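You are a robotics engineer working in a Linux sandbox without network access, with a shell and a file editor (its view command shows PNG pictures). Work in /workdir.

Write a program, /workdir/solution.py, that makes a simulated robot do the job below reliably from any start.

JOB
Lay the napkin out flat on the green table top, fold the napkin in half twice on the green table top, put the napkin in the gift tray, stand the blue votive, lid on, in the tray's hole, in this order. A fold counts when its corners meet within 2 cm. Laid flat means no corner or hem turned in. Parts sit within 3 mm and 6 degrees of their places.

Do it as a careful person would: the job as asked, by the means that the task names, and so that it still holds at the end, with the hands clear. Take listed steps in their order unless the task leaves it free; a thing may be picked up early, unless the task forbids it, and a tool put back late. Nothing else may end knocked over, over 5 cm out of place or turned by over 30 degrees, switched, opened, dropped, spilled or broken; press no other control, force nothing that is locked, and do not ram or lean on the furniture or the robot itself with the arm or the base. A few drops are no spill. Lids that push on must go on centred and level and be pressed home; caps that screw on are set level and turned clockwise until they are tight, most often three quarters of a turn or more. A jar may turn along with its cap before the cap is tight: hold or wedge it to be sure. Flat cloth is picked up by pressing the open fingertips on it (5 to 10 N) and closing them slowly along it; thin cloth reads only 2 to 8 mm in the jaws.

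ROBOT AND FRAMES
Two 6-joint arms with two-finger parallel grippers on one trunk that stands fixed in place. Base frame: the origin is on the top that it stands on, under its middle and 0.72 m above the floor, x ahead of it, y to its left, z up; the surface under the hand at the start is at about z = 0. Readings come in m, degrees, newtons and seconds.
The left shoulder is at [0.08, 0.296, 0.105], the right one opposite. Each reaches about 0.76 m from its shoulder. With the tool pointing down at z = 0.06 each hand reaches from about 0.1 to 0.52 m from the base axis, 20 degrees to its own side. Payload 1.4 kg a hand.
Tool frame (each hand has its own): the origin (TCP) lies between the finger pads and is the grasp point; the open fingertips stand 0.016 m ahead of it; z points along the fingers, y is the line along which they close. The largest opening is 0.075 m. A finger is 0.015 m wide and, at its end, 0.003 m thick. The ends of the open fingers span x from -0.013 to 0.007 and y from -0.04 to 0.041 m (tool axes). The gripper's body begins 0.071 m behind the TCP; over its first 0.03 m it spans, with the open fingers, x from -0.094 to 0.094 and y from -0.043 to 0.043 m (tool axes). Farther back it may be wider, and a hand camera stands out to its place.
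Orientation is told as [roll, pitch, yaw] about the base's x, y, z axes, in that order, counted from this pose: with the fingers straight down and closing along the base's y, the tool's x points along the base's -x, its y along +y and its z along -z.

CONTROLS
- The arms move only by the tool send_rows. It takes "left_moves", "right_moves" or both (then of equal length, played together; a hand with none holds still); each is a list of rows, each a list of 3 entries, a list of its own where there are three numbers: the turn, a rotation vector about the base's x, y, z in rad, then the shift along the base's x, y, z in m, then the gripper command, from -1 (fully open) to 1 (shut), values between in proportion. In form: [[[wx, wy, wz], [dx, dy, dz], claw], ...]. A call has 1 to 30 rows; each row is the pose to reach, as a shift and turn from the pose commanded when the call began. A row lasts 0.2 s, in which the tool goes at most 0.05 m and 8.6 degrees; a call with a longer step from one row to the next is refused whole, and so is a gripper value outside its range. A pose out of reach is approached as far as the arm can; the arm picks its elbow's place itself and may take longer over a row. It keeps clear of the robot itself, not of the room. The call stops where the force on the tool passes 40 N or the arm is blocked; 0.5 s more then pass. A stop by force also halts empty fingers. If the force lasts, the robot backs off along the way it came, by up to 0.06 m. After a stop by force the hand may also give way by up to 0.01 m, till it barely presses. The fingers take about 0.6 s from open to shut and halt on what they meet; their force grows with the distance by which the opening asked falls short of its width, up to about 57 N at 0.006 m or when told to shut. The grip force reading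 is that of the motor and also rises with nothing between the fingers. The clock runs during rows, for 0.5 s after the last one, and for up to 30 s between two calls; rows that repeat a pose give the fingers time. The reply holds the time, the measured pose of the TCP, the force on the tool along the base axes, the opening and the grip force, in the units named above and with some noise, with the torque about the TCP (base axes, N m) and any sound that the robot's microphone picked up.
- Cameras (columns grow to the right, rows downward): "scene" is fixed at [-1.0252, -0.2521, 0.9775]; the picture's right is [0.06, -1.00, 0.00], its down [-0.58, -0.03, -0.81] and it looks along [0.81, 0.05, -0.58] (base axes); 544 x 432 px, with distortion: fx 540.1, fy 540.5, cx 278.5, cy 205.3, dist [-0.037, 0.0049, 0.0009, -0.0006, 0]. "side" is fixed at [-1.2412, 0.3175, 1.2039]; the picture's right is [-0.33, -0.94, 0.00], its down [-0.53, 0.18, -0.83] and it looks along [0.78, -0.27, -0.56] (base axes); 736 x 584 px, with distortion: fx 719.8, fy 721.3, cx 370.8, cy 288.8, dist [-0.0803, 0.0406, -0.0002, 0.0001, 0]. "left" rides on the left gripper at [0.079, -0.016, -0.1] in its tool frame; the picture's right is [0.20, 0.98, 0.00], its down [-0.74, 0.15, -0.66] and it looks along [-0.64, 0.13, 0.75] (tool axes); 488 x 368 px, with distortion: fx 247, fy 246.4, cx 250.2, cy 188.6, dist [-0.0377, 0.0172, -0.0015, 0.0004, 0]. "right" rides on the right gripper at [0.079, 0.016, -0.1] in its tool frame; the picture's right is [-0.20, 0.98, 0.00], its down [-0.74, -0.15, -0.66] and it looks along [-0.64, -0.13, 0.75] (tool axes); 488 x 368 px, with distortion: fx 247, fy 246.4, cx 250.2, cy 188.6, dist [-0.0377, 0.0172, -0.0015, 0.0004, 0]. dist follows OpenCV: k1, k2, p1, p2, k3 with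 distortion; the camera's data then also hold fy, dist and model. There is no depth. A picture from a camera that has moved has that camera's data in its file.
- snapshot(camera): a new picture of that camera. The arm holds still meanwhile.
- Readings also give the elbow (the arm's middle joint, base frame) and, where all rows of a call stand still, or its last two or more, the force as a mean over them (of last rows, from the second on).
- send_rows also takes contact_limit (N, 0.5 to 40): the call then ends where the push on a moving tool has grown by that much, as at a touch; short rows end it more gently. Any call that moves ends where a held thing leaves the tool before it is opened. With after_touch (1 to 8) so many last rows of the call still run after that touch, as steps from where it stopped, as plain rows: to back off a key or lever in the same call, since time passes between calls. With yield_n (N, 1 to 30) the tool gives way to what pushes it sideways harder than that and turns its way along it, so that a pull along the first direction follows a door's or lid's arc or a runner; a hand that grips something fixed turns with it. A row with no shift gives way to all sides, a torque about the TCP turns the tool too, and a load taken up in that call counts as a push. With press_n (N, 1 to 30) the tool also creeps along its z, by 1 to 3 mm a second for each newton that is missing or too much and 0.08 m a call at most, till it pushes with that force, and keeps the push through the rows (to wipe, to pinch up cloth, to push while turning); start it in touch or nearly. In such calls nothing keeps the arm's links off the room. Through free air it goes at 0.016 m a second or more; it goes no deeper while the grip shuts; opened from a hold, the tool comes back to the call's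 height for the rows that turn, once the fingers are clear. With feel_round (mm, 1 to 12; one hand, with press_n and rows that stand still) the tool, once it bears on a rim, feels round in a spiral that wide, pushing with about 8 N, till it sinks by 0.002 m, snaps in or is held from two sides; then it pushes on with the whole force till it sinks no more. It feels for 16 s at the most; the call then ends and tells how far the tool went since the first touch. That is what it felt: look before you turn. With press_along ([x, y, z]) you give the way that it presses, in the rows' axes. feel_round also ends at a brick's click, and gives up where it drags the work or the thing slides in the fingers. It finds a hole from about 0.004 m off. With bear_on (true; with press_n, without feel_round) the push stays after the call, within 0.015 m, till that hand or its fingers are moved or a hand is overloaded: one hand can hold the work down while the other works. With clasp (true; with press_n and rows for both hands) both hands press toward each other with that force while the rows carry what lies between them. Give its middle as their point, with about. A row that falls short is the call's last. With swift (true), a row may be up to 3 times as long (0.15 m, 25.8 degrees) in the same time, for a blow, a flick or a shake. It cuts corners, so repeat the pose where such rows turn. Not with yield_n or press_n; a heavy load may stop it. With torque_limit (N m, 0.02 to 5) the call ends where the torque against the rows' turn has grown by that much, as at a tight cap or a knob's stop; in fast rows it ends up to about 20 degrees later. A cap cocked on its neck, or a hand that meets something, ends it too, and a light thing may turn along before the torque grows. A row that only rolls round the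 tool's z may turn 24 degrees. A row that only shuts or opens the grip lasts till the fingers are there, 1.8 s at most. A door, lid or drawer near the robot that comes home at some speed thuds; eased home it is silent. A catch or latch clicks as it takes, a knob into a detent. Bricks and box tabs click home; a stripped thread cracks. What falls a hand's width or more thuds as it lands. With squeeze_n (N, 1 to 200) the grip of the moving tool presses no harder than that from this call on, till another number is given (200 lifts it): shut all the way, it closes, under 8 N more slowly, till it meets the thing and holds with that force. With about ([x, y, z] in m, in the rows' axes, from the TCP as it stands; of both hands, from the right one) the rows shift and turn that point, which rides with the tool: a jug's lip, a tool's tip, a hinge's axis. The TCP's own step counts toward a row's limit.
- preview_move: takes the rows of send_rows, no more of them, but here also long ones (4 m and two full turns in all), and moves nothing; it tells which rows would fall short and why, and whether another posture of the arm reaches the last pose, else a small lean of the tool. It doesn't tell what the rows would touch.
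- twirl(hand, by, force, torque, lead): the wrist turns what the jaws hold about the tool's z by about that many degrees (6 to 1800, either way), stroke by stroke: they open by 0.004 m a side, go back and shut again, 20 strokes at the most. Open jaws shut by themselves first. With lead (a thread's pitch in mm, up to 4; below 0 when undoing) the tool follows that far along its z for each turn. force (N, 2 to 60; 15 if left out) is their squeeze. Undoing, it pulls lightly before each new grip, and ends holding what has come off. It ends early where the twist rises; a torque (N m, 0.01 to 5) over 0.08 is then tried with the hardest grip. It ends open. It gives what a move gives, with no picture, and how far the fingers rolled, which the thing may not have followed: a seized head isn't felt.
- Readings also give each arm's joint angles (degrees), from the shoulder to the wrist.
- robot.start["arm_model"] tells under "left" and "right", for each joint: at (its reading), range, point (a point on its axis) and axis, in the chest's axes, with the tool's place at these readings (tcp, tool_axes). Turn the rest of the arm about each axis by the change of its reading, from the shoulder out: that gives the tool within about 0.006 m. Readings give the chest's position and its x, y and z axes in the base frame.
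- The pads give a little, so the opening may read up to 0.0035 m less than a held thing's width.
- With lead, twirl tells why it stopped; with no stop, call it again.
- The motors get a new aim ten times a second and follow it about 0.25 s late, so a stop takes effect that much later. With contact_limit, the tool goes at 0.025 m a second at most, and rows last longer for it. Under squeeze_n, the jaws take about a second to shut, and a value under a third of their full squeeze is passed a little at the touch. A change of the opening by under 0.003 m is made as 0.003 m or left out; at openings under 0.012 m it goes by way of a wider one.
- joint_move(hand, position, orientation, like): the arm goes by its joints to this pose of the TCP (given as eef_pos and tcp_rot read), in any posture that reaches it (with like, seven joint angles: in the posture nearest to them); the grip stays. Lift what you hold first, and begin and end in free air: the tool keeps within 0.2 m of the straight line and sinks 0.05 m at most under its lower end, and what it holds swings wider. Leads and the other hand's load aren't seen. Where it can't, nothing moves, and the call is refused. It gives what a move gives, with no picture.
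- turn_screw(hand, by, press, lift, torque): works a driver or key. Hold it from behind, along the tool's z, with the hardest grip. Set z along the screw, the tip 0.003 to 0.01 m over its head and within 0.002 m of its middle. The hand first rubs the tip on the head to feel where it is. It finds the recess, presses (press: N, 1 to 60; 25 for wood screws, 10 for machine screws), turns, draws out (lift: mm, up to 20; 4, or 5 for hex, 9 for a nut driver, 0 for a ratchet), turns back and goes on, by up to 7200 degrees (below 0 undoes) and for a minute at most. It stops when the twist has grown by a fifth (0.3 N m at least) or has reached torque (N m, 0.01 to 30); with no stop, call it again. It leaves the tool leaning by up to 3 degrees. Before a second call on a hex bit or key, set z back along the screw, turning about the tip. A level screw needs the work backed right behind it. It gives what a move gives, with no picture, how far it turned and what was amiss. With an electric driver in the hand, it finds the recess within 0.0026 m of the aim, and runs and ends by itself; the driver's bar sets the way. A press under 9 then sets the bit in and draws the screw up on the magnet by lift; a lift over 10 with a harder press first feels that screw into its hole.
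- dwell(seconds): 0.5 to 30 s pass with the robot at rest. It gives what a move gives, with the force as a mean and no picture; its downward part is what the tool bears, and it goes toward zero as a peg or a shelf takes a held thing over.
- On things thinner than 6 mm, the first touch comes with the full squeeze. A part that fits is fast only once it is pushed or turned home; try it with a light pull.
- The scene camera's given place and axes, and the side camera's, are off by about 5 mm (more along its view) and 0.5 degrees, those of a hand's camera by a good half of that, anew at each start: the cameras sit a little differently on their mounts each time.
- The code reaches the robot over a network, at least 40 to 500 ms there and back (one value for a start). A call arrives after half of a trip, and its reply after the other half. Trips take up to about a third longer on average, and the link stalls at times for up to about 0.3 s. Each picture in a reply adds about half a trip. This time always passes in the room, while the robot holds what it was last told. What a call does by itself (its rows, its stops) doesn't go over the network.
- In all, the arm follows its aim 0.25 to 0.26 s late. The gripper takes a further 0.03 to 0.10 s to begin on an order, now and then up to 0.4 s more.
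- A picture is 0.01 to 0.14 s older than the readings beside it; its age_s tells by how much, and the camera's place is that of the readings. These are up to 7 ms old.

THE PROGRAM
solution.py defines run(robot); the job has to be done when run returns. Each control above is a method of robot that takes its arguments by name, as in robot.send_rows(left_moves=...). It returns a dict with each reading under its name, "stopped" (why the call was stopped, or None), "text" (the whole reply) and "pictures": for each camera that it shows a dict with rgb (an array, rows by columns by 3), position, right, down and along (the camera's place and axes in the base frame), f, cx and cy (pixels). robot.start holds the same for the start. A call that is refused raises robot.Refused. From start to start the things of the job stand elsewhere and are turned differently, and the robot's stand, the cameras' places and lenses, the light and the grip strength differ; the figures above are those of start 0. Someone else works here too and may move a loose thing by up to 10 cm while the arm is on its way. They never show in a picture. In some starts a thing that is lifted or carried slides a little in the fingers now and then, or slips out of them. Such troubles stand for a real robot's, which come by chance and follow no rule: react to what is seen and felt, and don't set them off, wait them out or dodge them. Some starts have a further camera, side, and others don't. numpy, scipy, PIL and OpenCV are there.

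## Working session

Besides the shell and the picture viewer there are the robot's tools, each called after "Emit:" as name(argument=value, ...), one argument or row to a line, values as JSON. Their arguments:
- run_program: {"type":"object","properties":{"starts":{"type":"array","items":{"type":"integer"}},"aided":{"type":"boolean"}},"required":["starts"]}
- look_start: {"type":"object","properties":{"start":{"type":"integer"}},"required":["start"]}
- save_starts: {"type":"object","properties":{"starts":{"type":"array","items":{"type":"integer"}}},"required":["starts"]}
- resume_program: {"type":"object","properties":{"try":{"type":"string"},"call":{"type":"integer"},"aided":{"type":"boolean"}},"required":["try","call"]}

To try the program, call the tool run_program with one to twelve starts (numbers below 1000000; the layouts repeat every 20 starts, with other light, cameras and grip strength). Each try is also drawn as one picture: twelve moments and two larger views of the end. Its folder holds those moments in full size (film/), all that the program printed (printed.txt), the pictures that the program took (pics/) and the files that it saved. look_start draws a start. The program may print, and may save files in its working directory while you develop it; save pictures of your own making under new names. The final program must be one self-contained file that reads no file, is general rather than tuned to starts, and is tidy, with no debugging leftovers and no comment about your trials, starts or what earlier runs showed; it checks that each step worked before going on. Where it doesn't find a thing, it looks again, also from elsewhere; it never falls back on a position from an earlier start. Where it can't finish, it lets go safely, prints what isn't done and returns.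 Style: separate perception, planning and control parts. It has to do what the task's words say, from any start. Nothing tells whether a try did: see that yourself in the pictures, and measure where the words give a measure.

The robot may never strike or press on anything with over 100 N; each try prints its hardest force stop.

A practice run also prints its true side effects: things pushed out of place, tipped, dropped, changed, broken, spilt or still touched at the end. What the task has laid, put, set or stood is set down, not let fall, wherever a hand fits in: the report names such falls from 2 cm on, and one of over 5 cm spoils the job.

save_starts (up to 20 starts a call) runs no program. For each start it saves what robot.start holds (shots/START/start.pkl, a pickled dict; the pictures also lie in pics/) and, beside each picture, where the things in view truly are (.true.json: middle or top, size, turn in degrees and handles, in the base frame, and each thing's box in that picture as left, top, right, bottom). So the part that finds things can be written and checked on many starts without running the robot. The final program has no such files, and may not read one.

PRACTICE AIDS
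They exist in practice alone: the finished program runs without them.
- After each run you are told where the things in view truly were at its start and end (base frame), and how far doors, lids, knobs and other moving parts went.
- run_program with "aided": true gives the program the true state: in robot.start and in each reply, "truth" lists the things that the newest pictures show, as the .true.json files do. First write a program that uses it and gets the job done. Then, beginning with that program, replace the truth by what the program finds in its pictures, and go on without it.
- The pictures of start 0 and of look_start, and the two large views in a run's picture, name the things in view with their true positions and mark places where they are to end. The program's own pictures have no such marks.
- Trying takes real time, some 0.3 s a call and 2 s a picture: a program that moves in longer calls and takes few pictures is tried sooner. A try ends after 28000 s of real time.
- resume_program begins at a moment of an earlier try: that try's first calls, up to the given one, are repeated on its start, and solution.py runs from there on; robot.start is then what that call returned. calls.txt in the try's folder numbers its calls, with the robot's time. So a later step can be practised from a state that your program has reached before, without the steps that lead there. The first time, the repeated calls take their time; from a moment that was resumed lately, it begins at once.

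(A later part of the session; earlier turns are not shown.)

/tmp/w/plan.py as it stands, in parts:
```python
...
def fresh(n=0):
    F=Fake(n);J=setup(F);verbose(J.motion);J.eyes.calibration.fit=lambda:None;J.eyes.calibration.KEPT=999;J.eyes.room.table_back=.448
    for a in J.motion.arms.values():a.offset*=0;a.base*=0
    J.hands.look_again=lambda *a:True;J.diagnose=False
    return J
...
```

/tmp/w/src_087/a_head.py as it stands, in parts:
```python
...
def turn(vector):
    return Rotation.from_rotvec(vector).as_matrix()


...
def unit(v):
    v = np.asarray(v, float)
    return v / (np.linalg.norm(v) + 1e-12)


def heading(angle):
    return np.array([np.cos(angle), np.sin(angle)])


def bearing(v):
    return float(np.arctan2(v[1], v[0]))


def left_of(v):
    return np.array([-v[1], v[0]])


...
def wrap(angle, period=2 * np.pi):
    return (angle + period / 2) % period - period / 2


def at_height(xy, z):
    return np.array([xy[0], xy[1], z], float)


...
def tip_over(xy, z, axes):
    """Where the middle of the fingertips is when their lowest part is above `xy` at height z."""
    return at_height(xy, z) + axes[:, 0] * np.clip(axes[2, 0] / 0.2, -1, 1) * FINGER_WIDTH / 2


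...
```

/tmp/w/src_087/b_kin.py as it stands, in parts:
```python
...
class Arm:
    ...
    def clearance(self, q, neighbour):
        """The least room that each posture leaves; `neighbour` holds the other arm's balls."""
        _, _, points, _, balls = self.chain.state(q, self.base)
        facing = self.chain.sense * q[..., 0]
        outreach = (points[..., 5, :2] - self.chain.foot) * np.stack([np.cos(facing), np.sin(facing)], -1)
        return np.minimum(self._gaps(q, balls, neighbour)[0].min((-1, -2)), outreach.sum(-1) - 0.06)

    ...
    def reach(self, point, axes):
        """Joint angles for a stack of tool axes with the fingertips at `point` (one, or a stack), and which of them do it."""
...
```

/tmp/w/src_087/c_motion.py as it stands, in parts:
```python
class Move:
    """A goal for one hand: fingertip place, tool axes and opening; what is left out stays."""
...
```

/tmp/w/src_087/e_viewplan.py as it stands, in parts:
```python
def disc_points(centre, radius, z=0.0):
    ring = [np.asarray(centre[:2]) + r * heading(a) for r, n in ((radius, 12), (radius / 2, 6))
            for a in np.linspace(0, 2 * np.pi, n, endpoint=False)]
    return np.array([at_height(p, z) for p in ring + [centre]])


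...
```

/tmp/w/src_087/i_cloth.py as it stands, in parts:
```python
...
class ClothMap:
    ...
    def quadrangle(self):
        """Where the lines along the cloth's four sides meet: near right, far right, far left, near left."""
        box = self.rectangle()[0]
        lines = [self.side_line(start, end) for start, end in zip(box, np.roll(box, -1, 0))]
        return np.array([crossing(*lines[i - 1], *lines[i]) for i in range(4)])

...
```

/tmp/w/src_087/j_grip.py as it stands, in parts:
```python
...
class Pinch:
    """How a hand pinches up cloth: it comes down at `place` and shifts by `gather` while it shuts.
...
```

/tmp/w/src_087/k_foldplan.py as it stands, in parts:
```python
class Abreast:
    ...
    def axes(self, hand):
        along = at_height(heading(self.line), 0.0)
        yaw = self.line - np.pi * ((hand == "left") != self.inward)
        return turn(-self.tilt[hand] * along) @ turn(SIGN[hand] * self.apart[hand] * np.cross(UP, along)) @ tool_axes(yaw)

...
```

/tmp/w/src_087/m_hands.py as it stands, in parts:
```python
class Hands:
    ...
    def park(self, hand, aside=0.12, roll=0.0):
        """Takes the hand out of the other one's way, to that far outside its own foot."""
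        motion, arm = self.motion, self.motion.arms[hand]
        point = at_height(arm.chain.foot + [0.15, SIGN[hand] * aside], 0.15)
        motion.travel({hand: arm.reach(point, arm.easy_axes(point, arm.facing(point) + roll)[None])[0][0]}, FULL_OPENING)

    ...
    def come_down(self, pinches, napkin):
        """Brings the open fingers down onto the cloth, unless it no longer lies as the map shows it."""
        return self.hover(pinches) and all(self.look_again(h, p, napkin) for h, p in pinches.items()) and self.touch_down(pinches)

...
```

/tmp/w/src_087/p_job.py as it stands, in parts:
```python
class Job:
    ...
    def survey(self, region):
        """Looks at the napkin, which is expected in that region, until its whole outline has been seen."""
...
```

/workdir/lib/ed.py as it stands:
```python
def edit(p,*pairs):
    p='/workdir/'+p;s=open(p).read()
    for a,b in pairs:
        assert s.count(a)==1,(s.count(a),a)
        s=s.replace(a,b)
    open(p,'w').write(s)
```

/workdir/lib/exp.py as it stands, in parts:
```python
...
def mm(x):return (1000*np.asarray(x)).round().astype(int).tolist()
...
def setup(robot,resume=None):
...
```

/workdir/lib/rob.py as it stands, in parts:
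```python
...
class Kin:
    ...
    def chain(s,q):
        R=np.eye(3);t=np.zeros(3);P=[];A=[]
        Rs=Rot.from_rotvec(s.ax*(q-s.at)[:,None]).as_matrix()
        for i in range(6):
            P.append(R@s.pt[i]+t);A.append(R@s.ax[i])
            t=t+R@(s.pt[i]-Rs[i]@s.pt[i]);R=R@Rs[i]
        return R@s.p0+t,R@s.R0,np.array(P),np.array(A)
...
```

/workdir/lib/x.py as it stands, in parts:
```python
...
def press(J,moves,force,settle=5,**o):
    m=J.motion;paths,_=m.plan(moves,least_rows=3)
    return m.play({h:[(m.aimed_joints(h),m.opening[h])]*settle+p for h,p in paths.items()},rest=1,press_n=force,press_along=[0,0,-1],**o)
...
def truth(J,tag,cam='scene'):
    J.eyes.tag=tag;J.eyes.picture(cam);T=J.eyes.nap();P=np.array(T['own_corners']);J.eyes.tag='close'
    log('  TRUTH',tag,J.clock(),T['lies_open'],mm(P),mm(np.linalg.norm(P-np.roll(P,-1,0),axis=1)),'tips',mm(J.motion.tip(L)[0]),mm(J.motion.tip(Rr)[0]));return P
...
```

```bash
cd /workdir; for s in 134 130 126; do echo == $s; grep -E "^(SURVEY|    true|SPREAD)" runs/083_start$s/log.txt | cut -c1-130; done
```

```text
== 134
SURVEY s0 t5 #4 views 2 area 0.24 [98, 226, 92, 248] 0.22 0.51O1:1 0.22O0:-
    true [[105, 36, 1], [201, 16, 6], [183, -106, 37], [167, 19, 46]] [98, 127, 126, 78] 162
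SPREAD pp promise 0.53 whole 0 trail -1 cost 1.96 [[188, -177], [122, 78]] askew [0, -15]
SURVEY s1 t50 #20 views 3 area 0.35 [91, 313, 229, 365] 0.33 0.94O0:2 0.85O0:1 0.21O1:- 0.02O0:0
    true [[300, 178, 5], [181, 122, 3], [325, -95, 12], [232, 58, 4]] [132, 261, 179, 138] 274
SPREAD Cp promise 0.62 whole 0 trail 1 cost 1.66 [[180, 129], [318, -136]] askew [0, 15]
SURVEY s2 t96 #38 views 4 area 0.80 [256, 270, 309, 303] 0.8 0.88O0:- 0.87W1:0
    true [[353, 13, 12], [72, 75, 1], [66, -157, 12], [212, -188, 1]] [288, 232, 150, 246] 334
SPREAD CC promise 1.50 whole 1 trail 1 cost 5.65 [[359, 27], [59, 96]] askew [45, 15]
SURVEY s3 t151 #56 views 4 area 0.96 [306, 310, 302, 300] 0.91 0.99O1:2 0.62W0:3 0.48O0:- 0.08W1:0 0.03W1:3
    true [[90, 133, 8], [98, -147, 2], [356, -195, 1], [357, 94, 23]] [280, 262, 290, 270] 422
SPREAD CC promise 0.92 whole 1 trail 1 cost 4.06 [[71, -157], [353, -195]] askew [0, 30]
SURVEY s4 t205 #74 views 4 area 0.99 [311, 310, 305, 310] 0.95 0.96O1:2 0.71W1:0 0.62W0:3 0.39W0:3 0.14W0:3
    true [[365, 174, 9], [93, 127, 1], [85, -161, 1], [377, -110, 24]] [276, 288, 297, 285] 437
SPREAD CC promise 0.93 whole 1 trail 1 cost 6.89 [[374, 176], [69, 133]] askew [60, 0]
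SURVEY s5 t258 #92 views 4 area 0.97 [326, 313, 297, 315] 0.93 0.95O1:2 0.81W1:0
    true [[31, 144, 2], [69, -140, 1], [353, -142, 1], [318, 150, 24]] [287, 284, 295, 288] 431
SPREAD CC promise 0.85 whole 1 trail 1 cost 2.49 [[323, 159], [29, 146]] askew [-30, 0]
SURVEY s6 t289 #105 views 5 area 0.97 [303, 315, 303, 314] 0.93 0.97O1:2 0.62W0:- 0.30W1:0 0.29O0:- 0.26O1:-
    true [[31, 144, 2], [69, -140, 1], [353, -142, 1], [318, 150, 24]] [287, 284, 295, 288] 431
SPREAD CC promise 0.99 whole 1 trail 1 cost 3.46 [[58, -149], [353, -142]] askew [0, 15]
SURVEY s7 t350 #126 views 3 area 0.93 [307, 288, 303, 301] 0.89 0.84O1:2 0.54W1:0 0.37W0:3
    true [[354, 172, 10], [89, 130, 1], [74, -157, 2], [369, -108, 24]] [268, 287, 300, 281] 432
SPREAD CC promise 1.09 whole 1 trail 1 cost 4.42 [[360, 175], [67, 140]] askew [-30, 0]
SURVEY s8 t400 #145 views 4 area 0.92 [278, 315, 301, 299] 0.88 0.94O1:2 0.71W1:0 0.68W0:3
    true [[99, 141, 9], [109, -114, 13], [363, -206, 2], [385, 92, 23]] [255, 270, 300, 291] 436
SPREAD CC promise 0.60 whole 1 trail 1 cost 0.43 [[91, 142], [102, -147]] askew [0, 0]
SURVEY s9 t439 #159 views 2 area 0.92 [289, 279, 317, 300] 0.89 0.91O1:2 0.74W1:0 0.21O0:-
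    true [[60, 166, 3], [58, -122, 6], [300, -202, 1], [345, 90, 23]] [288, 255, 296, 296] 439
== 130
SURVEY s0 t6 #4 views 2 area 0.25 [92, 220, 98, 250] 0.23 0.55O0:- 0.38O1:- 0.36W1:-
    true [[145, 88, 1], [235, 68, 5], [209, -69, 42], [214, 65, 35]] [92, 144, 134, 80] 170
SPREAD pp promise 0.53 whole 0 trail -1 cost 2.36 [[220, -139], [145, 116]] askew [0, 0]
SURVEY s1 t47 #20 views 3 area 0.37 [139, 317, 212, 397] 0.37 0.90O0:1 0.65W0:-
    true [[314, 198, 1], [177, 117, 1], [320, -106, 1], [230, 97, 1]] [159, 265, 222, 131] 304
SPREAD Cp promise 0.83 whole 0 trail 1 cost 1.40 [[173, 116], [312, -132]] askew [0, 15]
SURVEY s2 t89 #38 views 4 area 0.88 [285, 300, 291, 306] 0.86 0.88W0:3 0.65O1:0 0.45O0:-
    true [[355, 81, 5], [67, 73, 1], [85, -143, 6], [306, -211, 1]] [288, 217, 231, 296] 371
SPREAD CC promise 1.00 whole 1 trail 1 cost 1.64 [[346, 79], [55, 88]] askew [-15, 0]
SURVEY s3 t148 #59 views 3 area 0.99 [295, 313, 324, 313] 0.93 0.82O1:2 0.82W0:3 0.32O0:-
    true [[70, 193, 6], [76, -101, 1], [323, -167, 8], [373, 134, 1]] [294, 256, 305, 309] 440
SPREAD CC promise 0.81 whole 0 trail 1 cost 2.25 [[53, -113], [326, -170]] askew [0, -15]
SURVEY s4 t195 #75 views 3 area 0.99 [306, 312, 306, 312] 0.95 0.98O1:2 0.63W1:0 0.49W0:3
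    true [[365, 158, 3], [79, 126, 1], [50, -154, 2], [359, -149, 1]] [288, 281, 309, 307] 443
SPREAD CC promise 1.49 whole 1 trail 1 cost 4.19 [[44, -157], [351, -149]] askew [-15, 30]
SURVEY s5 t250 #96 views 3 area 0.98 [312, 305, 300, 310] 0.95 0.94O1:2 0.69W0:3 0.41W1:0
    true [[381, -162, 1], [356, 120, 1], [76, 157, 1], [72, -155, 2]] [283, 282, 312, 309] 441
SPREAD CC promise 0.87 whole 1 trail 1 cost 0.38 [[69, 159], [69, -156]] askew [0, 0]
SURVEY s6 t290 #112 views 3 area 1.01 [314, 307, 308, 313] 0.97 0.72O1:2 0.56W0:3 0.53W1:0 0.37O0:-
    true [[380, -152, 1], [342, 135, 1], [48, 144, 1], [65, -171, 1]] [290, 294, 315, 316] 445
SPREAD CC promise 0.86 whole 1 trail 1 cost 2.64 [[338, 147], [43, 142]] askew [-30, 15]
SURVEY s7 t340 #129 views 3 area 0.82 [287, 266, 287, 271] 0.77 0.90O1:- 0.82O0:3 0.61O1:2 0.29O0:-
    true [[362, 119, 1], [103, 171, 1], [67, -94, 1], [379, -95, 1]] [264, 267, 312, 215] 383
SPREAD CC promise 1.26 whole 1 trail 1 cost 4.49 [[61, -97], [371, -98]] askew [-45, 15]
SURVEY s8 t411 #149 views 3 area 0.73 [285, 189, 291, 310] 0.7 0.74W0:3 0.72W1:- 0.69O1:2 0.24O1:-
    true [[340, -144, 1], [304, 0, 6], [51, 125, 8], [93, -177, 3]] [149, 282, 305, 249] 395
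SPREAD CC promise 1.06 whole 1 trail 1 cost 2.14 [[333, 56], [40, 123]] askew [0, 0]
SURVEY s9 t463 #169 views 4 area 0.75 [304, 280, 179, 325] 0.71 0.76W0:3 0.65W1:- 0.27O1:2
    true [[239, 196, 1], [117, 115, 1], [70, -143, 1], [353, -17, 4]] [146, 262, 310, 242] 379
== 126
SURVEY s0 t5 #4 views 2 area 0.25 [112, 229, 80, 238] 0.23 0.50O1:- 0.45W0:- 0.14O0:1
    true [[116, 65, 1], [200, 22, 5], [154, -85, 29], [155, 17, 35]] [94, 119, 102, 71] 155
SPREAD pp promise 0.53 whole 0 trail -1 cost 1.98 [[142, -161], [155, 93]] askew [0, -15]
SURVEY s1 t47 #22 views 4 area 0.46 [130, 252, 235, 295] 0.46 0.83O0:1 0.46W0:- 0.42O1:- 0.07O0:0
    true [[292, 182, 1], [128, 50, 2], [319, -95, 2], [277, -26, 1]] [211, 240, 81, 209] 278
SPREAD CC promise 0.80 whole 1 trail 1 cost 1.25 [[126, 52], [307, -164]] askew [0, 0]
SURVEY s2 t86 #38 views 3 area 0.86 [238, 294, 311, 324] 0.82 0.55O0:1 0.47O1:- 0.42W1:0
    true [[345, 86, 13], [53, 165, 1], [112, -117, 4], [256, -185, 7]] [303, 288, 159, 285] 405
SPREAD CC promise 1.23 whole 1 trail 1 cost 4.99 [[347, 84], [49, 166]] askew [-15, 30]
SURVEY s3 t201 #56 views 3 area 0.71 [271, 228, 288, 278] 0.69 0.93W1:0 0.54W0:- 0.23O0:- 0.13O1:1 0.08O0:2
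    true [[72, 174, 1], [84, -97, 1], [310, -91, 2], [336, 149, 1]] [271, 226, 241, 265] 356
SPREAD CC promise 0.80 whole 1 trail 1 cost 1.22 [[68, 174], [89, -115]] askew [-15, 0]
SURVEY s4 t241 #70 views 2 area 0.87 [280, 264, 292, 315] 0.83 0.68W1:0 0.33O0:1 0.31O0:2
    true [[63, 133, 1], [60, -150, 17], [330, -166, 1], [353, 92, 1]] [283, 271, 259, 293] 401
SPREAD CC promise 0.91 whole 1 trail 1 cost 3.02 [[61, -165], [340, -166]] askew [-15, 15]
SURVEY s5 t298 #89 views 4 area 0.84 [272, 294, 303, 262] 0.82 0.62O0:- 0.52W1:0 0.49O1:2 0.07O1:1
    true [[347, 178, 1], [74, 133, 12], [62, -119, 1], [337, -119, 1]] [277, 253, 275, 297] 412
SPREAD CC promise 1.09 whole 1 trail 1 cost 3.29 [[344, 179], [42, 119]] askew [15, 0]
SURVEY s6 t350 #105 views 3 area 0.94 [261, 305, 310, 317] 0.89 0.80O1:2 0.65W1:0 0.30O0:-
    true [[47, 167, 1], [77, -120, 7], [352, -150, 1], [344, 137, 1]] [289, 277, 287, 299] 440
SPREAD CC promise 0.92 whole 0 trail 1 cost 3.89 [[74, -143], [353, -154]] askew [0, 30]
SURVEY s7 t405 #122 views 3 area 0.91 [311, 306, 300, 273] 0.87 0.44O0:- 0.37O1:2 0.21O0:-
    true [[296, 180, 1], [66, 115, 4], [69, -152, 6], [360, -95, 1]] [239, 267, 297, 282] 402
SPREAD CC promise 0.88 whole 1 trail 1 cost 1.67 [[312, 195], [44, 106]] askew [-30, 0]
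SURVEY s8 t455 #139 views 3 area 0.94 [276, 307, 300, 315] 0.89 0.54W1:0 0.34O0:- 0.14O1:2 0.05O1:1
    true [[79, 188, 1], [41, -87, 1], [308, -188, 6], [360, 99, 1]] [278, 286, 292, 295] 440
```

```bash
cd /workdir; sed -n 1,99p src/a_head.py | grep -n -A6 -E "^def (tip_over|tool_axes|yaw_of|turn|left_of|claw_for)\b" | head -70; grep -n "def \|^class " src/b_kin.py; cat lib/hv.py | head -30; cat /tmp/w/plan3.py
```

```text
25:def turn(vector):
26-    return Rotation.from_rotvec(vector).as_matrix()
27-
28-
29-def turn_vector(matrix):
30-    return Rotation.from_matrix(matrix).as_rotvec()
31-
--
46:def left_of(v):
47-    return np.array([-v[1], v[0]])
48-
49-
50-def crossing(a, along_a, b, along_b):
51-    return a + along_a * np.linalg.solve(np.c_[along_a, along_b], b - a)[0]
52-
--
62:def tool_axes(yaw, lean=(0.0, 0.0)):
63-    """Fingers down, turned by yaw, then leant so that they point toward `lean` (its length in rad)."""
64-    return turn([lean[1], -lean[0], 0.0]) @ turn(UP * yaw) @ TOOL_DOWN
65-
66-
67:def yaw_of(axes):
68-    """The yaw of the tool once its lean is taken out."""
69-    tilt = unit(np.cross(-UP, axes[:, 2])) * np.arccos(np.clip(-axes[2, 2], -1, 1))
70-    return bearing(-(turn(-tilt) @ axes)[:, 0])
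71-
72-
73:def claw_for(opening):
74-    return float(np.clip(1.0 - 2.0 * opening / FULL_OPENING, -1.0, 1.0))
75-
76-
77:def tip_over(xy, z, axes):
78-    """Where the middle of the fingertips is when their lowest part is above `xy` at height z."""
79-    return at_height(xy, z) + axes[:, 0] * np.clip(axes[2, 0] / 0.2, -1, 1) * FINGER_WIDTH / 2
80-
81-
82-class Pose:
83-    """Where a thing's underside is and how the thing is turned; `fit` is the share of its outline that was seen there."""
1:class Chain:
11:    def __init__(self, model, chest):
34:    def frames(self, q):
45:    def pose(self, q):
49:    def state(self, q, base=0.0):
60:class Room:
66:    def __init__(self, table_back, feet):
73:    def gaps(self, centres, read_centres):
88:class Arm:
94:    def __init__(self, model, chest):
99:    def limits(self):
105:    def read_pose(self, q):
108:    def tip(self, q):
112:    def balls(self, q):
116:    def facing(self, xy):
120:    def off_foot(self, point):
125:    def easy_axes(self, point, yaw):
132:    def guess(self, point):
135:    def _gaps(self, q, true_balls, neighbour):
153:    def clearance(self, q, neighbour):
160:    def room_beside(self, q, neighbour):
165:    def reach(self, point, axes):
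180:    def follow(self, point, wanted, q, neighbour, stiff=1.0):
186:        def linearise(q):
221:    def route(self, start, goal, neighbour, floor, berth):
224:        def room(q):
229:        def clear(a, b, samples):
234:        def length(a, b):
import sys; sys.path.insert(0,'/workdir/lib')
from dev import *
# usage: hv.py cols scale run[:tagprefix] ...   crops of hand pictures round the fingertips
cols,sc=int(sys.argv[1]),float(sys.argv[2]);ims=[]
for a in sys.argv[3:]:
    r,_,sel=a.partition(':')
    for s in load_shots(r):
        if s['cam'] in HANDS and s['tag'].startswith(tuple(sel.split(','))):
            im=cv2.getRectSubPix(s['pic']['rgb'],(220,170),(250.,190.));im=cv2.resize(im,None,fx=sc,fy=sc,interpolation=cv2.INTER_CUBIC)
            T=truth_of(s);v=view_of(s)
            for i,p in enumerate(T['own_corners'] if T else []):
                u=((v.project(np.array(p))-[140.5,105.5])*sc)
                if np.all(np.abs(u)<2000):cv2.circle(im,tuple(u.astype(int).tolist()),2,(0,0,255),-1)
            cv2.putText(im,f"{r[9:]} {s['tag']} {s['cam'][0]} t{s['state']['clock']:.0f}",(3,12),0,.45,(255,255,0),1);ims.append(im)
ims+=[0*ims[0]]*(-len(ims)%cols);cv2.imwrite('/workdir/view/b.png',np.vstack([np.hstack(ims[i:i+cols]) for i in range(0,len(ims),cols)])[...,::-1])
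import sys;sys.path.insert(0,'/tmp/w')
from plan import *
open('log.txt','w')
for t,M in maps(sys.argv[1]):
    if M.area<.8*SIDE**2:continue
    for f in M.flaws():
        J=fresh();c=Wipe(f,J.motion.arms);print(t,mm(f.vertex),mm(f.depth),'cost %.2f'%c.cost,end=' ')
        if np.isfinite(c.cost):J.hands.wipe(c,M);print(c.hand,'lean %.0f off %.0f'%(np.degrees(np.arcsin(c.start.axes[2,0])),np.degrees(wrap(bearing(c.inward)-bearing(f.inward)))),J.clock())
        else:print()
print(''.join(l for l in open('log.txt') if 'OK' not in l and 'down' not in l))
```

```bash
cd /workdir; sed -n 56,220p src/b_kin.py; cat /tmp/w/plan.py; sed -n 1,24p src/a_head.py
```

```text
        hand = turns[..., 5, :, :]
        return hand @ self.tcp + shifts[..., 5, :], hand @ self.tool, points, axes, balls


class Room:
    """What the links must keep off: the table, the wall with its sill, the mast and the arms' feet."""

    SILL_DEPTH, WALL_GAP = 0.058, 0.012
    MAST_FOOT_RADIUS = 0.05

    def __init__(self, table_back, feet):
        self.table_back = table_back
        posts = [([0.014, 0.0, 0.03], [-0.19, 0.0, 0.56], 0.03), (np.zeros(3), UP * 0.008, self.MAST_FOOT_RADIUS)]
        posts += [(at_height(f, 0.0), at_height(f, 0.1), 0.06) for f in feet]
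        self.roots, self.tops, self.radii = (np.array(column, float) for column in zip(*posts))
        self.margins = np.r_[0.003, 0.008, [0.016] * len(posts)]

    def gaps(self, centres, read_centres):
        """Room left between each centre and each obstacle, and the direction that leads away from it.
        The robot keeps off its own parts by where its motors read the centres to be."""
        span, offset = self.tops - self.roots, read_centres[..., None, :] - self.roots
        offset = offset - span * np.clip(np.sum(offset * span, -1) / np.sum(span * span, -1), 0, 1)[..., None]
        length = np.linalg.norm(offset, axis=-1)
        rise = np.clip((centres[..., 2] - 0.075) / 0.07, 0, 1)        # under the sill there is room up to the wall
        depth = self.WALL_GAP + (self.SILL_DEPTH - self.WALL_GAP) * rise * rise * (3 - 2 * rise)
        slope = (self.SILL_DEPTH - self.WALL_GAP) * 6 * rise * (1 - rise) / 0.07
        planes = np.stack([centres[..., 2], self.table_back - depth - centres[..., 0]], -1)
        normals = np.stack([np.broadcast_to(UP, centres.shape), [-1.0, 0.0, 0.0] - slope[..., None] * UP], -2)
        return (np.concatenate([planes, length - self.radii], -1) - self.margins,
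                np.concatenate([normals, offset / length[..., None]], -2))


class Arm:
    """One arm in true joint angles: the motors' readings plus the calibrated offsets."""

    LIMIT_MARGIN = np.radians([2.0, 2.0, 2.0, 4.5, 2.0, 2.0])
    OWN_MARGIN, NEIGHBOUR_MARGIN, OFF_FOOT = 0.016, 0.012, 0.158

    def __init__(self, model, chest):
        self.chain = Chain(model, chest)
        self.offset, self.base = np.zeros(6), np.zeros(3)
        self.room = None

    def limits(self):
        """The joints' ranges, less the postures that are stretched out or folded back."""
        low = np.maximum(self.chain.low + self.LIMIT_MARGIN, np.radians([-180, -42, 32, -180, 15, -180]))
        high = np.minimum(self.chain.high - self.LIMIT_MARGIN, np.radians([180, 180, 165, 180, 165, 180]))
        return low + self.offset, high + self.offset

    def read_pose(self, q):
        return self.chain.pose(q - self.offset)

    def tip(self, q):
        position, axes = self.chain.pose(q)
        return position + self.base + axes @ TIP, axes

    def balls(self, q):
        """The balls' centres as the motors read them."""
        return self.chain.state(q - self.offset)[4]

    def facing(self, xy):
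        """The yaw at which the hand faces away from its own foot."""
        return bearing(np.asarray(xy[:2]) - self.chain.foot)

    def off_foot(self, point):
        """The nearest point at that height that is not too close to the arm's own foot."""
        outreach = max(np.linalg.norm(point[:2] - self.chain.foot), self.OFF_FOOT)
        return at_height(self.chain.foot + outreach * heading(self.facing(point)), point[2])

    def easy_axes(self, point, yaw):
        """Tool axes at that yaw, leant away from the foot as far as the wrist needs at that place."""
        outward, outreach = heading(self.facing(point)), np.linalg.norm(point[:2] - self.chain.foot)
        lean = outward * np.clip(2.6 * (point[2] - 0.14) + 2.4 * max(outreach - 0.36, 0.0), 0.0, 1.3)
        lean[0] = max(lean[0], min(5.0 * (point[0] - self.room.table_back + 0.21), 1.0))
        return tool_axes(yaw, lean)

    def guess(self, point):
        return np.r_[self.chain.sense * self.facing(point), np.radians([15.0, 95.0, 70.0, 90.0, 0.0])]

    def _gaps(self, q, true_balls, neighbour):
        """For the balls from the forearm on: room left to each obstacle, and the way out."""
        chain, balls = self.chain, self.balls(q)
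        moving, upper = chain.ball_link >= 2, chain.ball_link == 1
        centres, radii = balls[..., moving, :], chain.ball_radius[moving, None]
        gaps, away = self.room.gaps(true_balls[..., moving, :], centres)
        gaps[..., chain.ball_finger[moving], 0] = 1.0        # the fingers may touch the table
        own_reach = np.where(chain.ball_link[moving, None] == 5, chain.ball_radius[upper] + self.OWN_MARGIN, -1.0)
        obstacles = [(balls[..., None, upper, :], own_reach)]
        if neighbour is not None:
            obstacles.append((neighbour[..., None, :, :], chain.ball_radius + self.NEIGHBOUR_MARGIN))
        for others, reach in obstacles:
            apart = centres[..., None, :] - others
            length = np.linalg.norm(apart, axis=-1)
            gaps = np.concatenate([gaps, length - reach], -1)
            away = np.concatenate([away, apart / length[..., None]], -2)
        return gaps - radii, away

    def clearance(self, q, neighbour):
        """The least room that each posture leaves; `neighbour` holds the other arm's balls."""
        _, _, points, _, balls = self.chain.state(q, self.base)
        facing = self.chain.sense * q[..., 0]
        outreach = (points[..., 5, :2] - self.chain.foot) * np.stack([np.cos(facing), np.sin(facing)], -1)
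        return np.minimum(self._gaps(q, balls, neighbour)[0].min((-1, -2)), outreach.sum(-1) - 0.06)

    def room_beside(self, q, neighbour):
        """The room between this arm's links and the other arm's balls."""
        apart = np.linalg.norm(self.balls(q)[..., None, :] - neighbour[..., None, :, :], axis=-1)
        return (apart - self.chain.ball_radius[:, None] - self.chain.ball_radius).min((-1, -2))

    def reach(self, point, axes):
        """Joint angles for a stack of tool axes with the fingertips at `point` (one, or a stack), and which of them do it."""
        low, high = self.limits()
        q = np.tile(self.guess(np.reshape(point, (-1, 3)).mean(0)), (len(axes), 1))
        q[:, 5] = wrap(q[0, 0] - self.chain.sense * np.arctan2(-axes[:, 0, 1], axes[:, 1, 1]))
        for _ in range(14):
            q = np.clip(q, low, high)
            position, tool, points, spins, _ = self.chain.state(q, self.base)
            tip = position + tool @ TIP
            error = np.c_[point - tip, 0.2 * turn_vector(axes @ np.swapaxes(tool, 1, 2))]
            slopes = np.concatenate([np.cross(spins, tip[:, None] - points), 0.2 * spins], -1)
            step = np.linalg.solve(slopes @ np.swapaxes(slopes, 1, 2) + 1e-5 * np.eye(6), slopes @ error[..., None])[..., 0]
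            q = q + step * np.minimum(1.0, 0.5 / (np.abs(step).max(1, keepdims=True) + 1e-12))
        return np.clip(q, low, high), np.linalg.norm(error, axis=1) < 0.001

    def follow(self, point, wanted, q, neighbour, stiff=1.0):
        """Joint angles near q that put the fingertips at `point`, with the tool as near to `wanted` as
        limits and obstacles allow. Returns them with the miss in metres."""
        chain, (low, high) = self.chain, self.limits()
        moving, weight = np.nonzero(chain.ball_link >= 2)[0], 0.006 * stiff

        def linearise(q):
            position, axes, points, spins, balls = chain.state(q, self.base)
            tip = position + axes @ TIP
            gaps, away = self._gaps(q, balls, neighbour)
            near = np.nonzero(gaps < 0.03)
            ball = moving[near[0]]
            pushes = np.sum(np.cross(spins, balls[ball, None] - points) * away[near][:, None], -1)
            pushes *= np.arange(6) <= chain.ball_link[ball, None]
            error = np.r_[point - tip, weight * turn_vector(wanted @ axes.T)]
            slopes = np.vstack([np.cross(spins, tip - points).T, weight * spins.T])
            gaps = np.r_[0.5 * gaps[near], 3 * (q - low), 3 * (high - q)]
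            pushes = np.vstack([0.5 * pushes, 3 * np.eye(6), -3 * np.eye(6)])
            return error @ error + np.sum(np.minimum(gaps, 0) ** 2), error, slopes, gaps, pushes

        damping, state = 2e-6, linearise(q)
        for _ in range(40):
            cost, error, slopes, gaps, pushes = state
            active = gaps < 0
            for _ in range(6):
                J = np.vstack([slopes, pushes[active]])
                step = np.linalg.solve(J.T @ J + damping * np.eye(6), J.T @ np.r_[error, -gaps[active]])
                before, active = active, gaps + pushes @ step < 0
                if np.array_equal(before, active):
                    break
            size = np.abs(step).max()
            step *= min(1.0, 0.15 / (size + 1e-12))
            trial = linearise(q + step)
            if trial[0] < cost:
                q, state, damping = q + step, trial, max(damping / 3, 2e-6)
            else:
                damping *= 8
            if size < 5e-4:
                break
        return q, float(np.linalg.norm(state[1][:3]) - 2 * min(state[3].min(), 0.0))

"""plans on saved surveys, played on the kinematic fake"""
import sys;sys.path.insert(0,'/workdir/lib')
import os;os.chdir('/tmp/w')
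from x import *
from fake import *
from cview import FE
def fresh(n=0):
    F=Fake(n);J=setup(F);verbose(J.motion);J.eyes.calibration.fit=lambda:None;J.eyes.calibration.KEPT=999;J.eyes.room.table_back=.448
    for a in J.motion.arms.values():a.offset*=0;a.base*=0
    J.hands.look_again=lambda *a:True;J.diagnose=False
    return J
def maps(run):
    S=load_shots(run);tags=[]
    for s in S:
        if s['tag'] not in tags and s['tag'][:1]=='s' and s['tag'][1:].isdigit():tags.append(s['tag'])
    for t in tags:
        M=ClothMap([.2,0],.4,FE.open_table)
        for s in S:
            if s['tag']==t and s['cam']!='scene':M.add(view_of(s))
        yield t,M
if __name__=='__main__':
    open('log.txt','w')
    for run in sys.argv[1:]:
        for t,M in maps(run):
            J=fresh();t0=time.time();sp=best_spread(M,J.motion.arms,[]);log('==',run,t,'area %.2f'%(M.area/SIDE**2),'plan %.1fs'%(time.time()-t0))
            if sp:J.hands.spread(sp,M)
            else:log('none')
    print(''.join(l for l in open('log.txt') if 'OK' not in l))
import functools
import itertools

import cv2
import numpy as np
from scipy import ndimage
from scipy.spatial.distance import cdist
from scipy.spatial.transform import Rotation

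HANDS = ("left", "right")
OTHER = {"left": "right", "right": "left"}
SIGN = {"left": 1, "right": -1}
JOINTS = [0, 1, 3, 4, 5, 6]        # the readings list one more joint, which is fixed
TOOL_DOWN = np.diag([-1.0, 1.0, -1.0])
UP = np.array([0.0, 0.0, 1.0])
TIP = np.array([-0.002, 0.0, 0.016])   # middle of the fingertips, tool frame
FINGER_WIDTH = 0.015
FULL_OPENING = 0.075


class Unfinished(Exception):
    """A step of the job could not be done."""
```

```bash
cd /workdir; cat >> lib/x.py <<'E'
class Vault:
    def __init__(s,vertex,u,d,arms,extra=.006,top=45):
        s.u,s.d,s.L,s.top=u,d,d+extra,np.radians(top);s.pin=vertex+(2*d+extra)*u;s.o=s.L+.009;s.cost=np.inf
        for hand,arm in arms.items():
            for yaw in bearing(u)+np.array([-np.pi/2,np.pi/2]):
                for lean in np.radians([0,10,-10,20,-20,30,-30]):
                    base=turn(yaw*UP)@TOOL_DOWN@turn([0,lean,0]);s.try_base=base
                    ms=[s.at(t,s.o,0,base=base) for t in(0,s.top)]
                    q,ok=arm.reach(np.array([m.point for m in ms]),np.array([m.axes for m in ms]));cl=arm.clearance(q,None)
                    c=(lean/.4)**2+.3*np.max(q[:,5]/1.75)**4+40*max(.01-cl.min(),0)
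                    if ok.all() and cl.min()>.001 and abs(q[0,5]-q[1,5])<1.5 and c<s.cost and np.linalg.norm(ms[0].point[:2]-arm.chain.foot)>.153:s.cost,s.hand,s.base=c,hand,base
    def at(s,tilt,opening,shift,z=.002,base=None):
        base=s.base if base is None else base;u=at_height(s.u,0)
        Rt=turn(tilt*np.cross(UP,u));y=Rt@-u
        return Move(tip_over(s.pin+shift*s.u,z,base)+y*opening/2,Rt@base,opening)
    def start(s):
        m=s.at(-.05,s.o,0);return Pinch(s.pin-s.u*s.o/2,m.axes,s.o)
def vault_steps(J,v,tag,look=True,force=3):
    m,H,h=J.motion,J.hands,v.hand;H.park(OTHER[h]);R_=np.radians
    if not H.come_down({h:v.start()},None):log('no way');return
    lead=m.aim(h)[0]-v.at(-.05,v.o,0).point;lead_ax=m.aim(h)[1]@v.at(-.05,v.o,0).axes.T
    def step(t,*poses):
        nonlocal lead
        ms=[v.at(*p) for p in poses];H.press({h:[Move(x.point+lead,lead_ax@x.axes,x.opening) for x in ms]},force,least_rows=1)
        lead=m.aim(h)[0]-ms[-1].point
        if look:truth(J,tag+t,h);log('      tilt %.0f'%np.degrees(np.arcsin(abs(m.tip(h)[1][2,1]))),m.reply[h+'_opening'],'pin',mm(m.tip(h)[0]+m.tip(h)[1][:,1]*np.sign(m.tip(h)[1][:2,1]@v.u)*m.reply[h+'_opening']/2),mm(v.pin))
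    o1=max(v.L-.005,.012)
    step('a',(0,o1+.004,0),(R_(5),o1,0))
    step('b',(v.top/2,o1,0),(v.top,o1,0))
    step('c',(v.top*.7,o1,v.d*.4),(R_(15),o1,v.d))
    step('d',(R_(4),o1+.004,v.d+.004),(R_(2),o1+.016,v.d+.004),(R_(2),o1+.03,v.d+.004))
def true_tucks(J,M,least=.005):
    Q=np.array(J.K['kin']['own_corners']);box=M.quadrangle();out=[]
    for p in Q:
        k=np.argmin(np.linalg.norm(box-p[:2],axis=1));off=p[:2]-box[k];inw=unit(unit(box[(k+1)%4]-box[k])+unit(box[k-1]-box[k]))
        log('   corner',k,mm(box[k]),'off',mm(off@inw),mm(off@left_of(inw)),'z',mm(p[2]))
        if off@inw>2*least:out.append((k,box[k],unit(unit(off)+.5*inw),np.linalg.norm(off)/2,p[2]))
    return out
E
cat > solution.py <<'E'
import sys; sys.path.insert(0,'/workdir/lib')
from x import *
def run(robot):
    J=setup(robot,resume='083_start130');m=J.motion
    M=J.survey(disc_points([.22,0],.2))
    for k,V,u,d,z in true_tucks(J,M):
        v=Vault(V,u,d,m.arms);log('VAULT',k,mm(d),v.cost)
        if np.isfinite(v.cost):vault_steps(J,v,'v%d'%k)
    M=J.survey(disc_points([.22,0],.2));true_tucks(J,M)
E
cat > /tmp/w/plan4.py <<'E'
import sys;sys.path.insert(0,'/tmp/w')
from plan import *
open('log.txt','w')
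for V in ([.06,.156],[.06,-.156],[.372,.156],[.372,-.156],[.35,-.19],[.05,-.12]):
    V=np.array(V);u=unit(-np.sign(V-[.2,0]));J=fresh();v=Vault(V,u,.014,J.motion.arms);print(mm(V),v.cost,getattr(v,'hand',None))
    if np.isfinite(v.cost):vault_steps(J,v,'v',False);print('  lean',np.degrees(np.arcsin(v.base[2,0])).round(),J.clock())
print(''.join(l for l in open('log.txt') if 'OK' not in l and 'down' not in l))
E
python3 /tmp/w/plan4.py 2>&1 | tail -30; ls runs/083_start130; head -3 runs/083_start130/calls.txt
```

```text
[60, 156] 0.2973483812208802 left
  lean 0.0 t20 #8
[60, -156] 0.2973753311863317 right
  lean 0.0 t21 #8
[372, 156] inf None
[372, -156] inf None
[350, -190] inf None
[50, -120] 0.8919204111664394 right
  lean -20.0 t21 #8

calib.pkl
calls.txt
film
film.png
log.txt
pics
printed.txt
shots.pkl
solution.py
1 0.4 s snapshot
2 5.5 s send_rows
3 5.6 s snapshot
```

```bash
cd /workdir; python3 - <<'E'
import sys;sys.path.insert(0,'lib')
from ed import edit
edit('lib/x.py',("""            for yaw in bearing(u)+np.array([-np.pi/2,np.pi/2]):
                for lean in np.radians([0,10,-10,20,-20,30,-30]):
""","""            for side,off in itertools.product((-1,1),np.radians([0,15,-15,30,-30])):
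                yaw=bearing(u)+off+side*np.pi/2;s.u=heading(bearing(u)+off)
                for lean in np.radians([0,10,-10,20,-20,30,-30,38,-38,45,-45]):
"""),("c=(lean/.4)**2+","c=(lean/.4)**2+(off/.3)**2+"),("s.cost,s.hand,s.base=c,hand,base\n","s.cost,s.hand,s.base,best=c,hand,base,s.u\n        if np.isfinite(s.cost):s.off=np.degrees(wrap(bearing(best)-bearing(u)));s.u=best\n"))
edit('/tmp/w/plan4.py',("round(),J.clock()","round(),v.off,J.clock()"))
E
python3 /tmp/w/plan4.py 2>&1 | tail -30
```

```text
[60, 156] 0.29734838122213403 left
  lean 0.0 t20 #8
[60, -156] 0.29737533118758663 right
  lean 0.0 t21 #8
[372, 156] 6.139082587050659 left
  lean -38.0 t18 #8
[372, -156] 6.139082982008155 right
  lean -38.0 t19 #8
[350, -190] 3.0373603576726316 right
  lean -38.0 t19 #8
[50, -120] 0.8919204111677324 right
  lean -20.0 t21 #8
Traceback (most recent call last):
  File "<stdin>", line 9, in <module>
  File "/workdir/lib/ed.py", line 2, in edit
    p='/workdir/'+p;s=open(p).read()
                      ~~~~^^^
FileNotFoundError: [Errno 2] No such file or directory: '/workdir//tmp/w/plan4.py'
```

Emit:
resume_program(
  try="083_start130",
  call=59,
  aided=true,
)

```text
start 130: the program ran to its end; ended at 201 s after 25 calls; force stops 0; side effects: none; picture: runs/088_start130/film.png
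truly, at the start (base frame, m): napkin middle [0.195, 0.004, 0.019], its own corners [[0.145, 0.088, 0.001], [0.235, 0.068, 0.005], [0.209, -0.069, 0.042], [0.214, 0.065, 0.035]], 23% lying open; green table top top [0.199, -0.32, 0.0], turned 90.0 degrees; gift tray top [0.21, -0.707, 0.005], turned 90.0 degrees; votive candle middle [0.0, -0.494, 0.027], turned -99.0 degrees; votive lid middle [0.037, -0.628, 0.015], turned 66.0 degrees; gift tray middle [0.21, -0.67, 0.014], turned -90.0 degrees; door lever middle [0.472, 0.561, 0.301], turned to -0.0 degrees (shut 0.0, open 40.0)
truly, at the end (base frame, m): napkin middle [0.203, 0.013, 0.003], its own corners [[0.07, 0.193, 0.006], [0.095, -0.087, 0.001], [0.323, -0.167, 0.008], [0.373, 0.134, 0.001]], 91% lying open; gift tray top [0.21, -0.707, 0.005], turned 90.0 degrees; votive candle middle [0.0, -0.494, 0.027], turned -99.0 degrees; votive lid middle [0.037, -0.628, 0.015], turned 66.0 degrees
truly, parts that move: door lever turns from 0 (shut) to 40 (open) degrees: -0 at the start, -0 to -0 on the way, -0 at the end
```

```bash
cd /workdir; r=$(ls runs | tail -1); echo $r; cut -c1-200 runs/$r/log.txt; python3 lib/hv.py 4 2 $r:v
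```

```text
088_start130
SURVEY s0 t163 #6 views 3 area 0.98 [299, 308, 318, 307] 0.93 0.95O1:2 0.59W0:3
    true [[70, 193, 6], [76, -101, 1], [323, -167, 8], [373, 134, 1]] [294, 256, 305, 309] 440
   corner 3 [63, 191] off 3 7 z 6
   corner 0 [37, -115] off 39 -12 z 1
   corner 1 [330, -173] off 9 3 z 8
   corner 2 [376, 132] off 1 -3 z 1
VAULT 0 21 0.8450826382370951
   down r miss [-0.6, -0.4, 0.4] lead [-1, 0] tilt -2.8
  TRUTH v0a t175 #13 0.92 [[70, 193, 6], [85, -94, 0], [323, -167, 8], [373, 134, 1]] [287, 249, 305, 309] tips [209, 417, 149] [67, -92, 8]
      tilt 5 0.0216 pin [76, -87, 7] [80, -95]
  TRUTH v0b t178 #15 0.92 [[70, 193, 6], [81, -95, 0], [323, -167, 8], [373, 134, 1]] [288, 253, 305, 309] tips [209, 418, 149] [66, -92, 15]
      tilt 46 0.0216 pin [73, -89, 8] [80, -95]
  TRUTH v0c t182 #17 0.92 [[70, 193, 6], [92, -92, 0], [323, -167, 8], [373, 134, 1]] [286, 243, 305, 309] tips [210, 418, 149] [76, -89, 11]
      tilt 18 0.0214 pin [85, -85, 7] [80, -95]
  TRUTH v0d t185 #19 0.9 [[70, 193, 6], [107, -84, 0], [323, -167, 8], [373, 134, 1]] [280, 232, 305, 309] tips [209, 417, 149] [76, -89, 8]
      tilt 2 0.0518 pin [99, -77, 7] [80, -95]
SURVEY s1 t200 #25 views 3 area 0.96 [294, 306, 314, 309] 0.91 0.89O1:2 0.55O0:3
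    true [[70, 193, 6], [95, -87, 1], [323, -167, 8], [373, 134, 1]] [281, 242, 305, 309] 440
   corner 3 [63, 194] off 5 5 z 6
   corner 0 [40, -114] off 60 -12 z 1
   corner 1 [328, -171] off 6 2 z 8
   corner 2 [371, 132] off -3 -1 z 1
```

View /workdir/view/b.png

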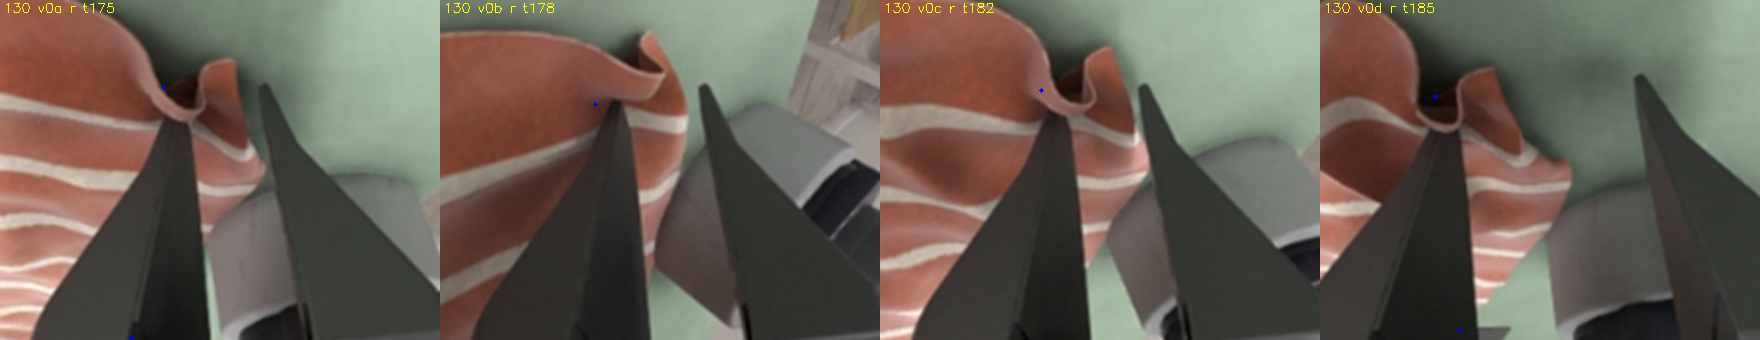

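```bash
cd /workdir; for s in 140 141 143; do echo == $s; sed -n '/^DONE 1/,$p' runs/087_start$s/log.txt | grep -E "^(SURVEY|    true|DONE|   pinch|   snap| in tray)" | cut -c1-150; done; python3 lib/sv.py 087 140,141,143 5 0.9 3 7; tail -12 lib/sv.py
```

```text
== 140
DONE 1 t212 #88 0.94 gaps [303, 312] spread 441 [[61, -153, 1], [364, -150, 1], [379, 153, 2], [66, 159, 1]]
   snap l [-3.5  0.1]
   snap r [ 1. -0.]
   pinch l t225 #94 [220, 138] lean -7 yaw -92 tip [220, 137, 2] 0.0015 tilt 0.1 OK
   pinch r t225 #94 [217, -137] lean -7 yaw 88 tip [217, -137, 3] 0.0017 tilt -0.3 OK
SURVEY s6 t244 #103 views 3 area 0.51 [153, 315, 152, 316] 0.49 0.90O1:3 0.78W1:- 0.57O0:- 0.39O0:0
    true [[281, -158, 4], [280, -144, 4], [283, 158, 6], [282, 157, 1]] [14, 302, 5, 315] 316
DONE 2 t244 #103 0.49 gaps [14, 1] spread 316 [[281, -158, 4], [280, -144, 4], [283, 158, 6], [282, 157, 1]]
   pinch r t261 #109 [255, 1] lean -4 yaw -0 tip [255, 5, 2] 0.0024 tilt 0.9 OK
   pinch l t274 #115 [143, 1] lean 0 yaw 180 tip [148, 0, 2] 0.0015 tilt 1.1 OK
SURVEY s7 t292 #124 views 3 area 0.28 [153, 177, 170, 154] 0.27 0.94O0:- 0.38O1:2 0.25W1:- 0.22O1:0
    true [[274, 44, 1], [273, 27, 1], [289, 23, 8], [285, 26, 3]] [17, 18, 7, 21] 26
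== 141
DONE 1 t132 #56 0.96 gaps [311, 284] spread 436 [[60, 162, 5], [57, -149, 1], [365, -133, 1], [373, 151, 1]]
   pinch l t145 #62 [215, 138] lean -7 yaw -91 tip [214, 138, 4] 0.0016 tilt -0.3 OK
   pinch r t145 #62 [212, -136] lean -7 yaw 89 tip [212, -134, 4] 0.0016 tilt 0.1 OK
SURVEY s4 t163 #71 views 3 area 0.53 [158, 312, 156, 322] 0.5 0.97O0:- 0.85W1:- 0.74O1:1 0.36W0:0
    true [[289, 158, 1], [285, -153, 1], [283, -149, 2], [291, 151, 2]] [311, 5, 300, 7] 311
DONE 2 t163 #71 0.5 gaps [4, 7] spread 311 [[289, 158, 1], [285, -153, 1], [283, -149, 2], [291, 151, 2]]
   snap r [-0.2 -5. ]
   pinch r t177 #77 [261, -4] lean -4 yaw -1 tip [261, -3, 4] 0.0027 tilt 0.6 OK
   snap l [-0.1 -4. ]
   pinch l t189 #83 [145, -2] lean 0 yaw 179 tip [152, -4, 6] 0.0051 tilt 0.6 OK
SURVEY s5 t205 #92 views 3 area 0.27 [152, 168, 166, 160] 0.26 0.94O1:- 0.87O0:- 0.51W0:3 0.24W1:-
    true [[279, 45, 1], [271, 36, 1], [271, 11, 4], [281, 34, 4]] [12, 25, 25, 12] 35
DONE 3 t205 #92 0.26 gaps [25, 11] spread 35 [[279, 45, 1], [271, 36, 1], [271, 11, 4], [281, 34, 4]]
SURVEY s6 t244 #106 views 2 area 0.27 [151, 162, 162, 156] 0.26 0.97O1:- 0.92O0:- 0.73W0:3 0.45W1:-
    true [[311, -113, 1], [303, -122, 1], [307, -147, 3], [313, -124, 3]] [12, 25, 24, 11] 34
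   pinch r t261 #113 [230, -271] lean 0 yaw -89 tip [249, -268, 2] 0.0041 tilt -2.3 OK
 in tray True t276 #119 43 [[267, -622, 6], [265, -634, 6], [263, -665, 16], [270, -638, 9]]
DONE 4 t276 #119 0.24 gaps [12, 28] spread 43 [[267, -622, 6], [265, -634, 6], [263, -665, 16], [270, -638, 9]]
DONE 5 t328 #143 0.24 gaps [12, 28] spread 43 [[267, -622, 6], [265, -634, 6], [263, -665, 16], [270, -638, 9]]
DONE 6 t371 #165 0.24 gaps [12, 28] spread 43 [[267, -622, 6], [265, -634, 6], [263, -665, 16], [270, -638, 9]]
== 143
DONE 1 t138 #52 0.96 gaps [309, 304] spread 445 [[364, -187, 1], [380, 122, 2], [72, 149, 1], [61, -155, 1]]
   pinch l t152 #58 [227, 118] lean -7 yaw -93 tip [226, 117, 2] 0.0017 tilt -0.1 OK
   pinch r t152 #58 [212, -154] lean -7 yaw 87 tip [210, -153, 4] 0.0017 tilt 0.1 OK
SURVEY s4 t171 #67 views 3 area 0.52 [158, 309, 158, 311] 0.5 0.81W1:0 0.80W0:- 0.65O0:1
    true [[288, -159, 4], [279, 153, 8], [282, 159, 5], [284, -147, 6]] [312, 7, 306, 13] 318
DONE 2 t171 #67 0.5 gaps [7, 13] spread 318 [[288, -159, 4], [279, 153, 8], [282, 159, 5], [284, -147, 6]]
   snap r [ 0. -2.]
   pinch r t190 #73 [262, -4] lean -4 yaw 1 tip [264, -5, 3] 0.0023 tilt 0.5 OK
   snap l [ 0.1 -6.5]
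   pinch l t204 #79 [145, -11] lean 0 yaw -179 tip [147, -9, 3] 0.0084 tilt 0.7 OK
SURVEY s5 t221 #88 views 3 area 0.26 [151, 161, 159, 159] 0.26 0.75W0:- 0.71W1:- 0.69O0:2
    true [[280, 28, 1], [281, 25, 8], [285, 35, 3], [269, 27, 2]] [8, 12, 18, 11] 18
DONE 3 t221 #88 0.26 gaps [3, 18] spread 18 [[280, 28, 1], [281, 25, 8], [285, 35, 3], [269, 27, 2]]
SURVEY s6 t263 #102 views 2 area 0.26 [154, 158, 158, 155] 0.26 0.80W1:- 0.77O1:2 0.63W0:- 0.33O1:-
    true [[319, -128, 1], [321, -133, 7], [323, -122, 3], [309, -131, 2]] [8, 12, 17, 10] 17
   pinch r t280 #108 [231, -274] lean 0 yaw -88 tip [252, -269, 3] 0.0035 tilt -2.2 OK
 in tray True t296 #114 22 [[283, -653, 6], [295, -659, 11], [298, -644, 7], [276, -647, 6]]
DONE 4 t296 #114 0.22 gaps [15, 9] spread 22 [[283, -653, 6], [295, -659, 11], [298, -644, 7], [276, -647, 6]]
DONE 5 t332 #135 0.22 gaps [15, 9] spread 22 [[283, -653, 6], [295, -659, 11], [298, -644, 7], [276, -647, 6]]
        for s in ss:M.add(view_of(s))
        yield t,M,ss
if __name__=='__main__':
    run=sys.argv[1];ims=[];lab=[];a=sys.argv[3:];cols=int(a[0]) if a else 4;sc=float(a[1]) if len(a)>1 else .8
    for n in sys.argv[2].split(','):
        txt=open(f'/workdir/runs/{run}_start{n}/log.txt').read().split('SURVEY ')[1:];H={}
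        for b in txt:
            m=re.search(r'(?:SPREAD|HOLDS).*?(\[\[.*?\]\])',b);H[b.split()[0]]=np.array(eval(m[1]))/1000 if m else ()
        for t,M,ss in surveys(f'{run}_start{n}'):
            if len(a)>3 and not int(a[2])<=int(t[1:])<=int(a[3]):continue
            T=truth_of(ss[-1]);ims.append(draw_map(M,T,H.get(t,()),sc));lab.append(f"{n} {t} {T['lies_open'] if T else ''}")
    sheet(ims,'/workdir/view/a.png',cols,lab)
```

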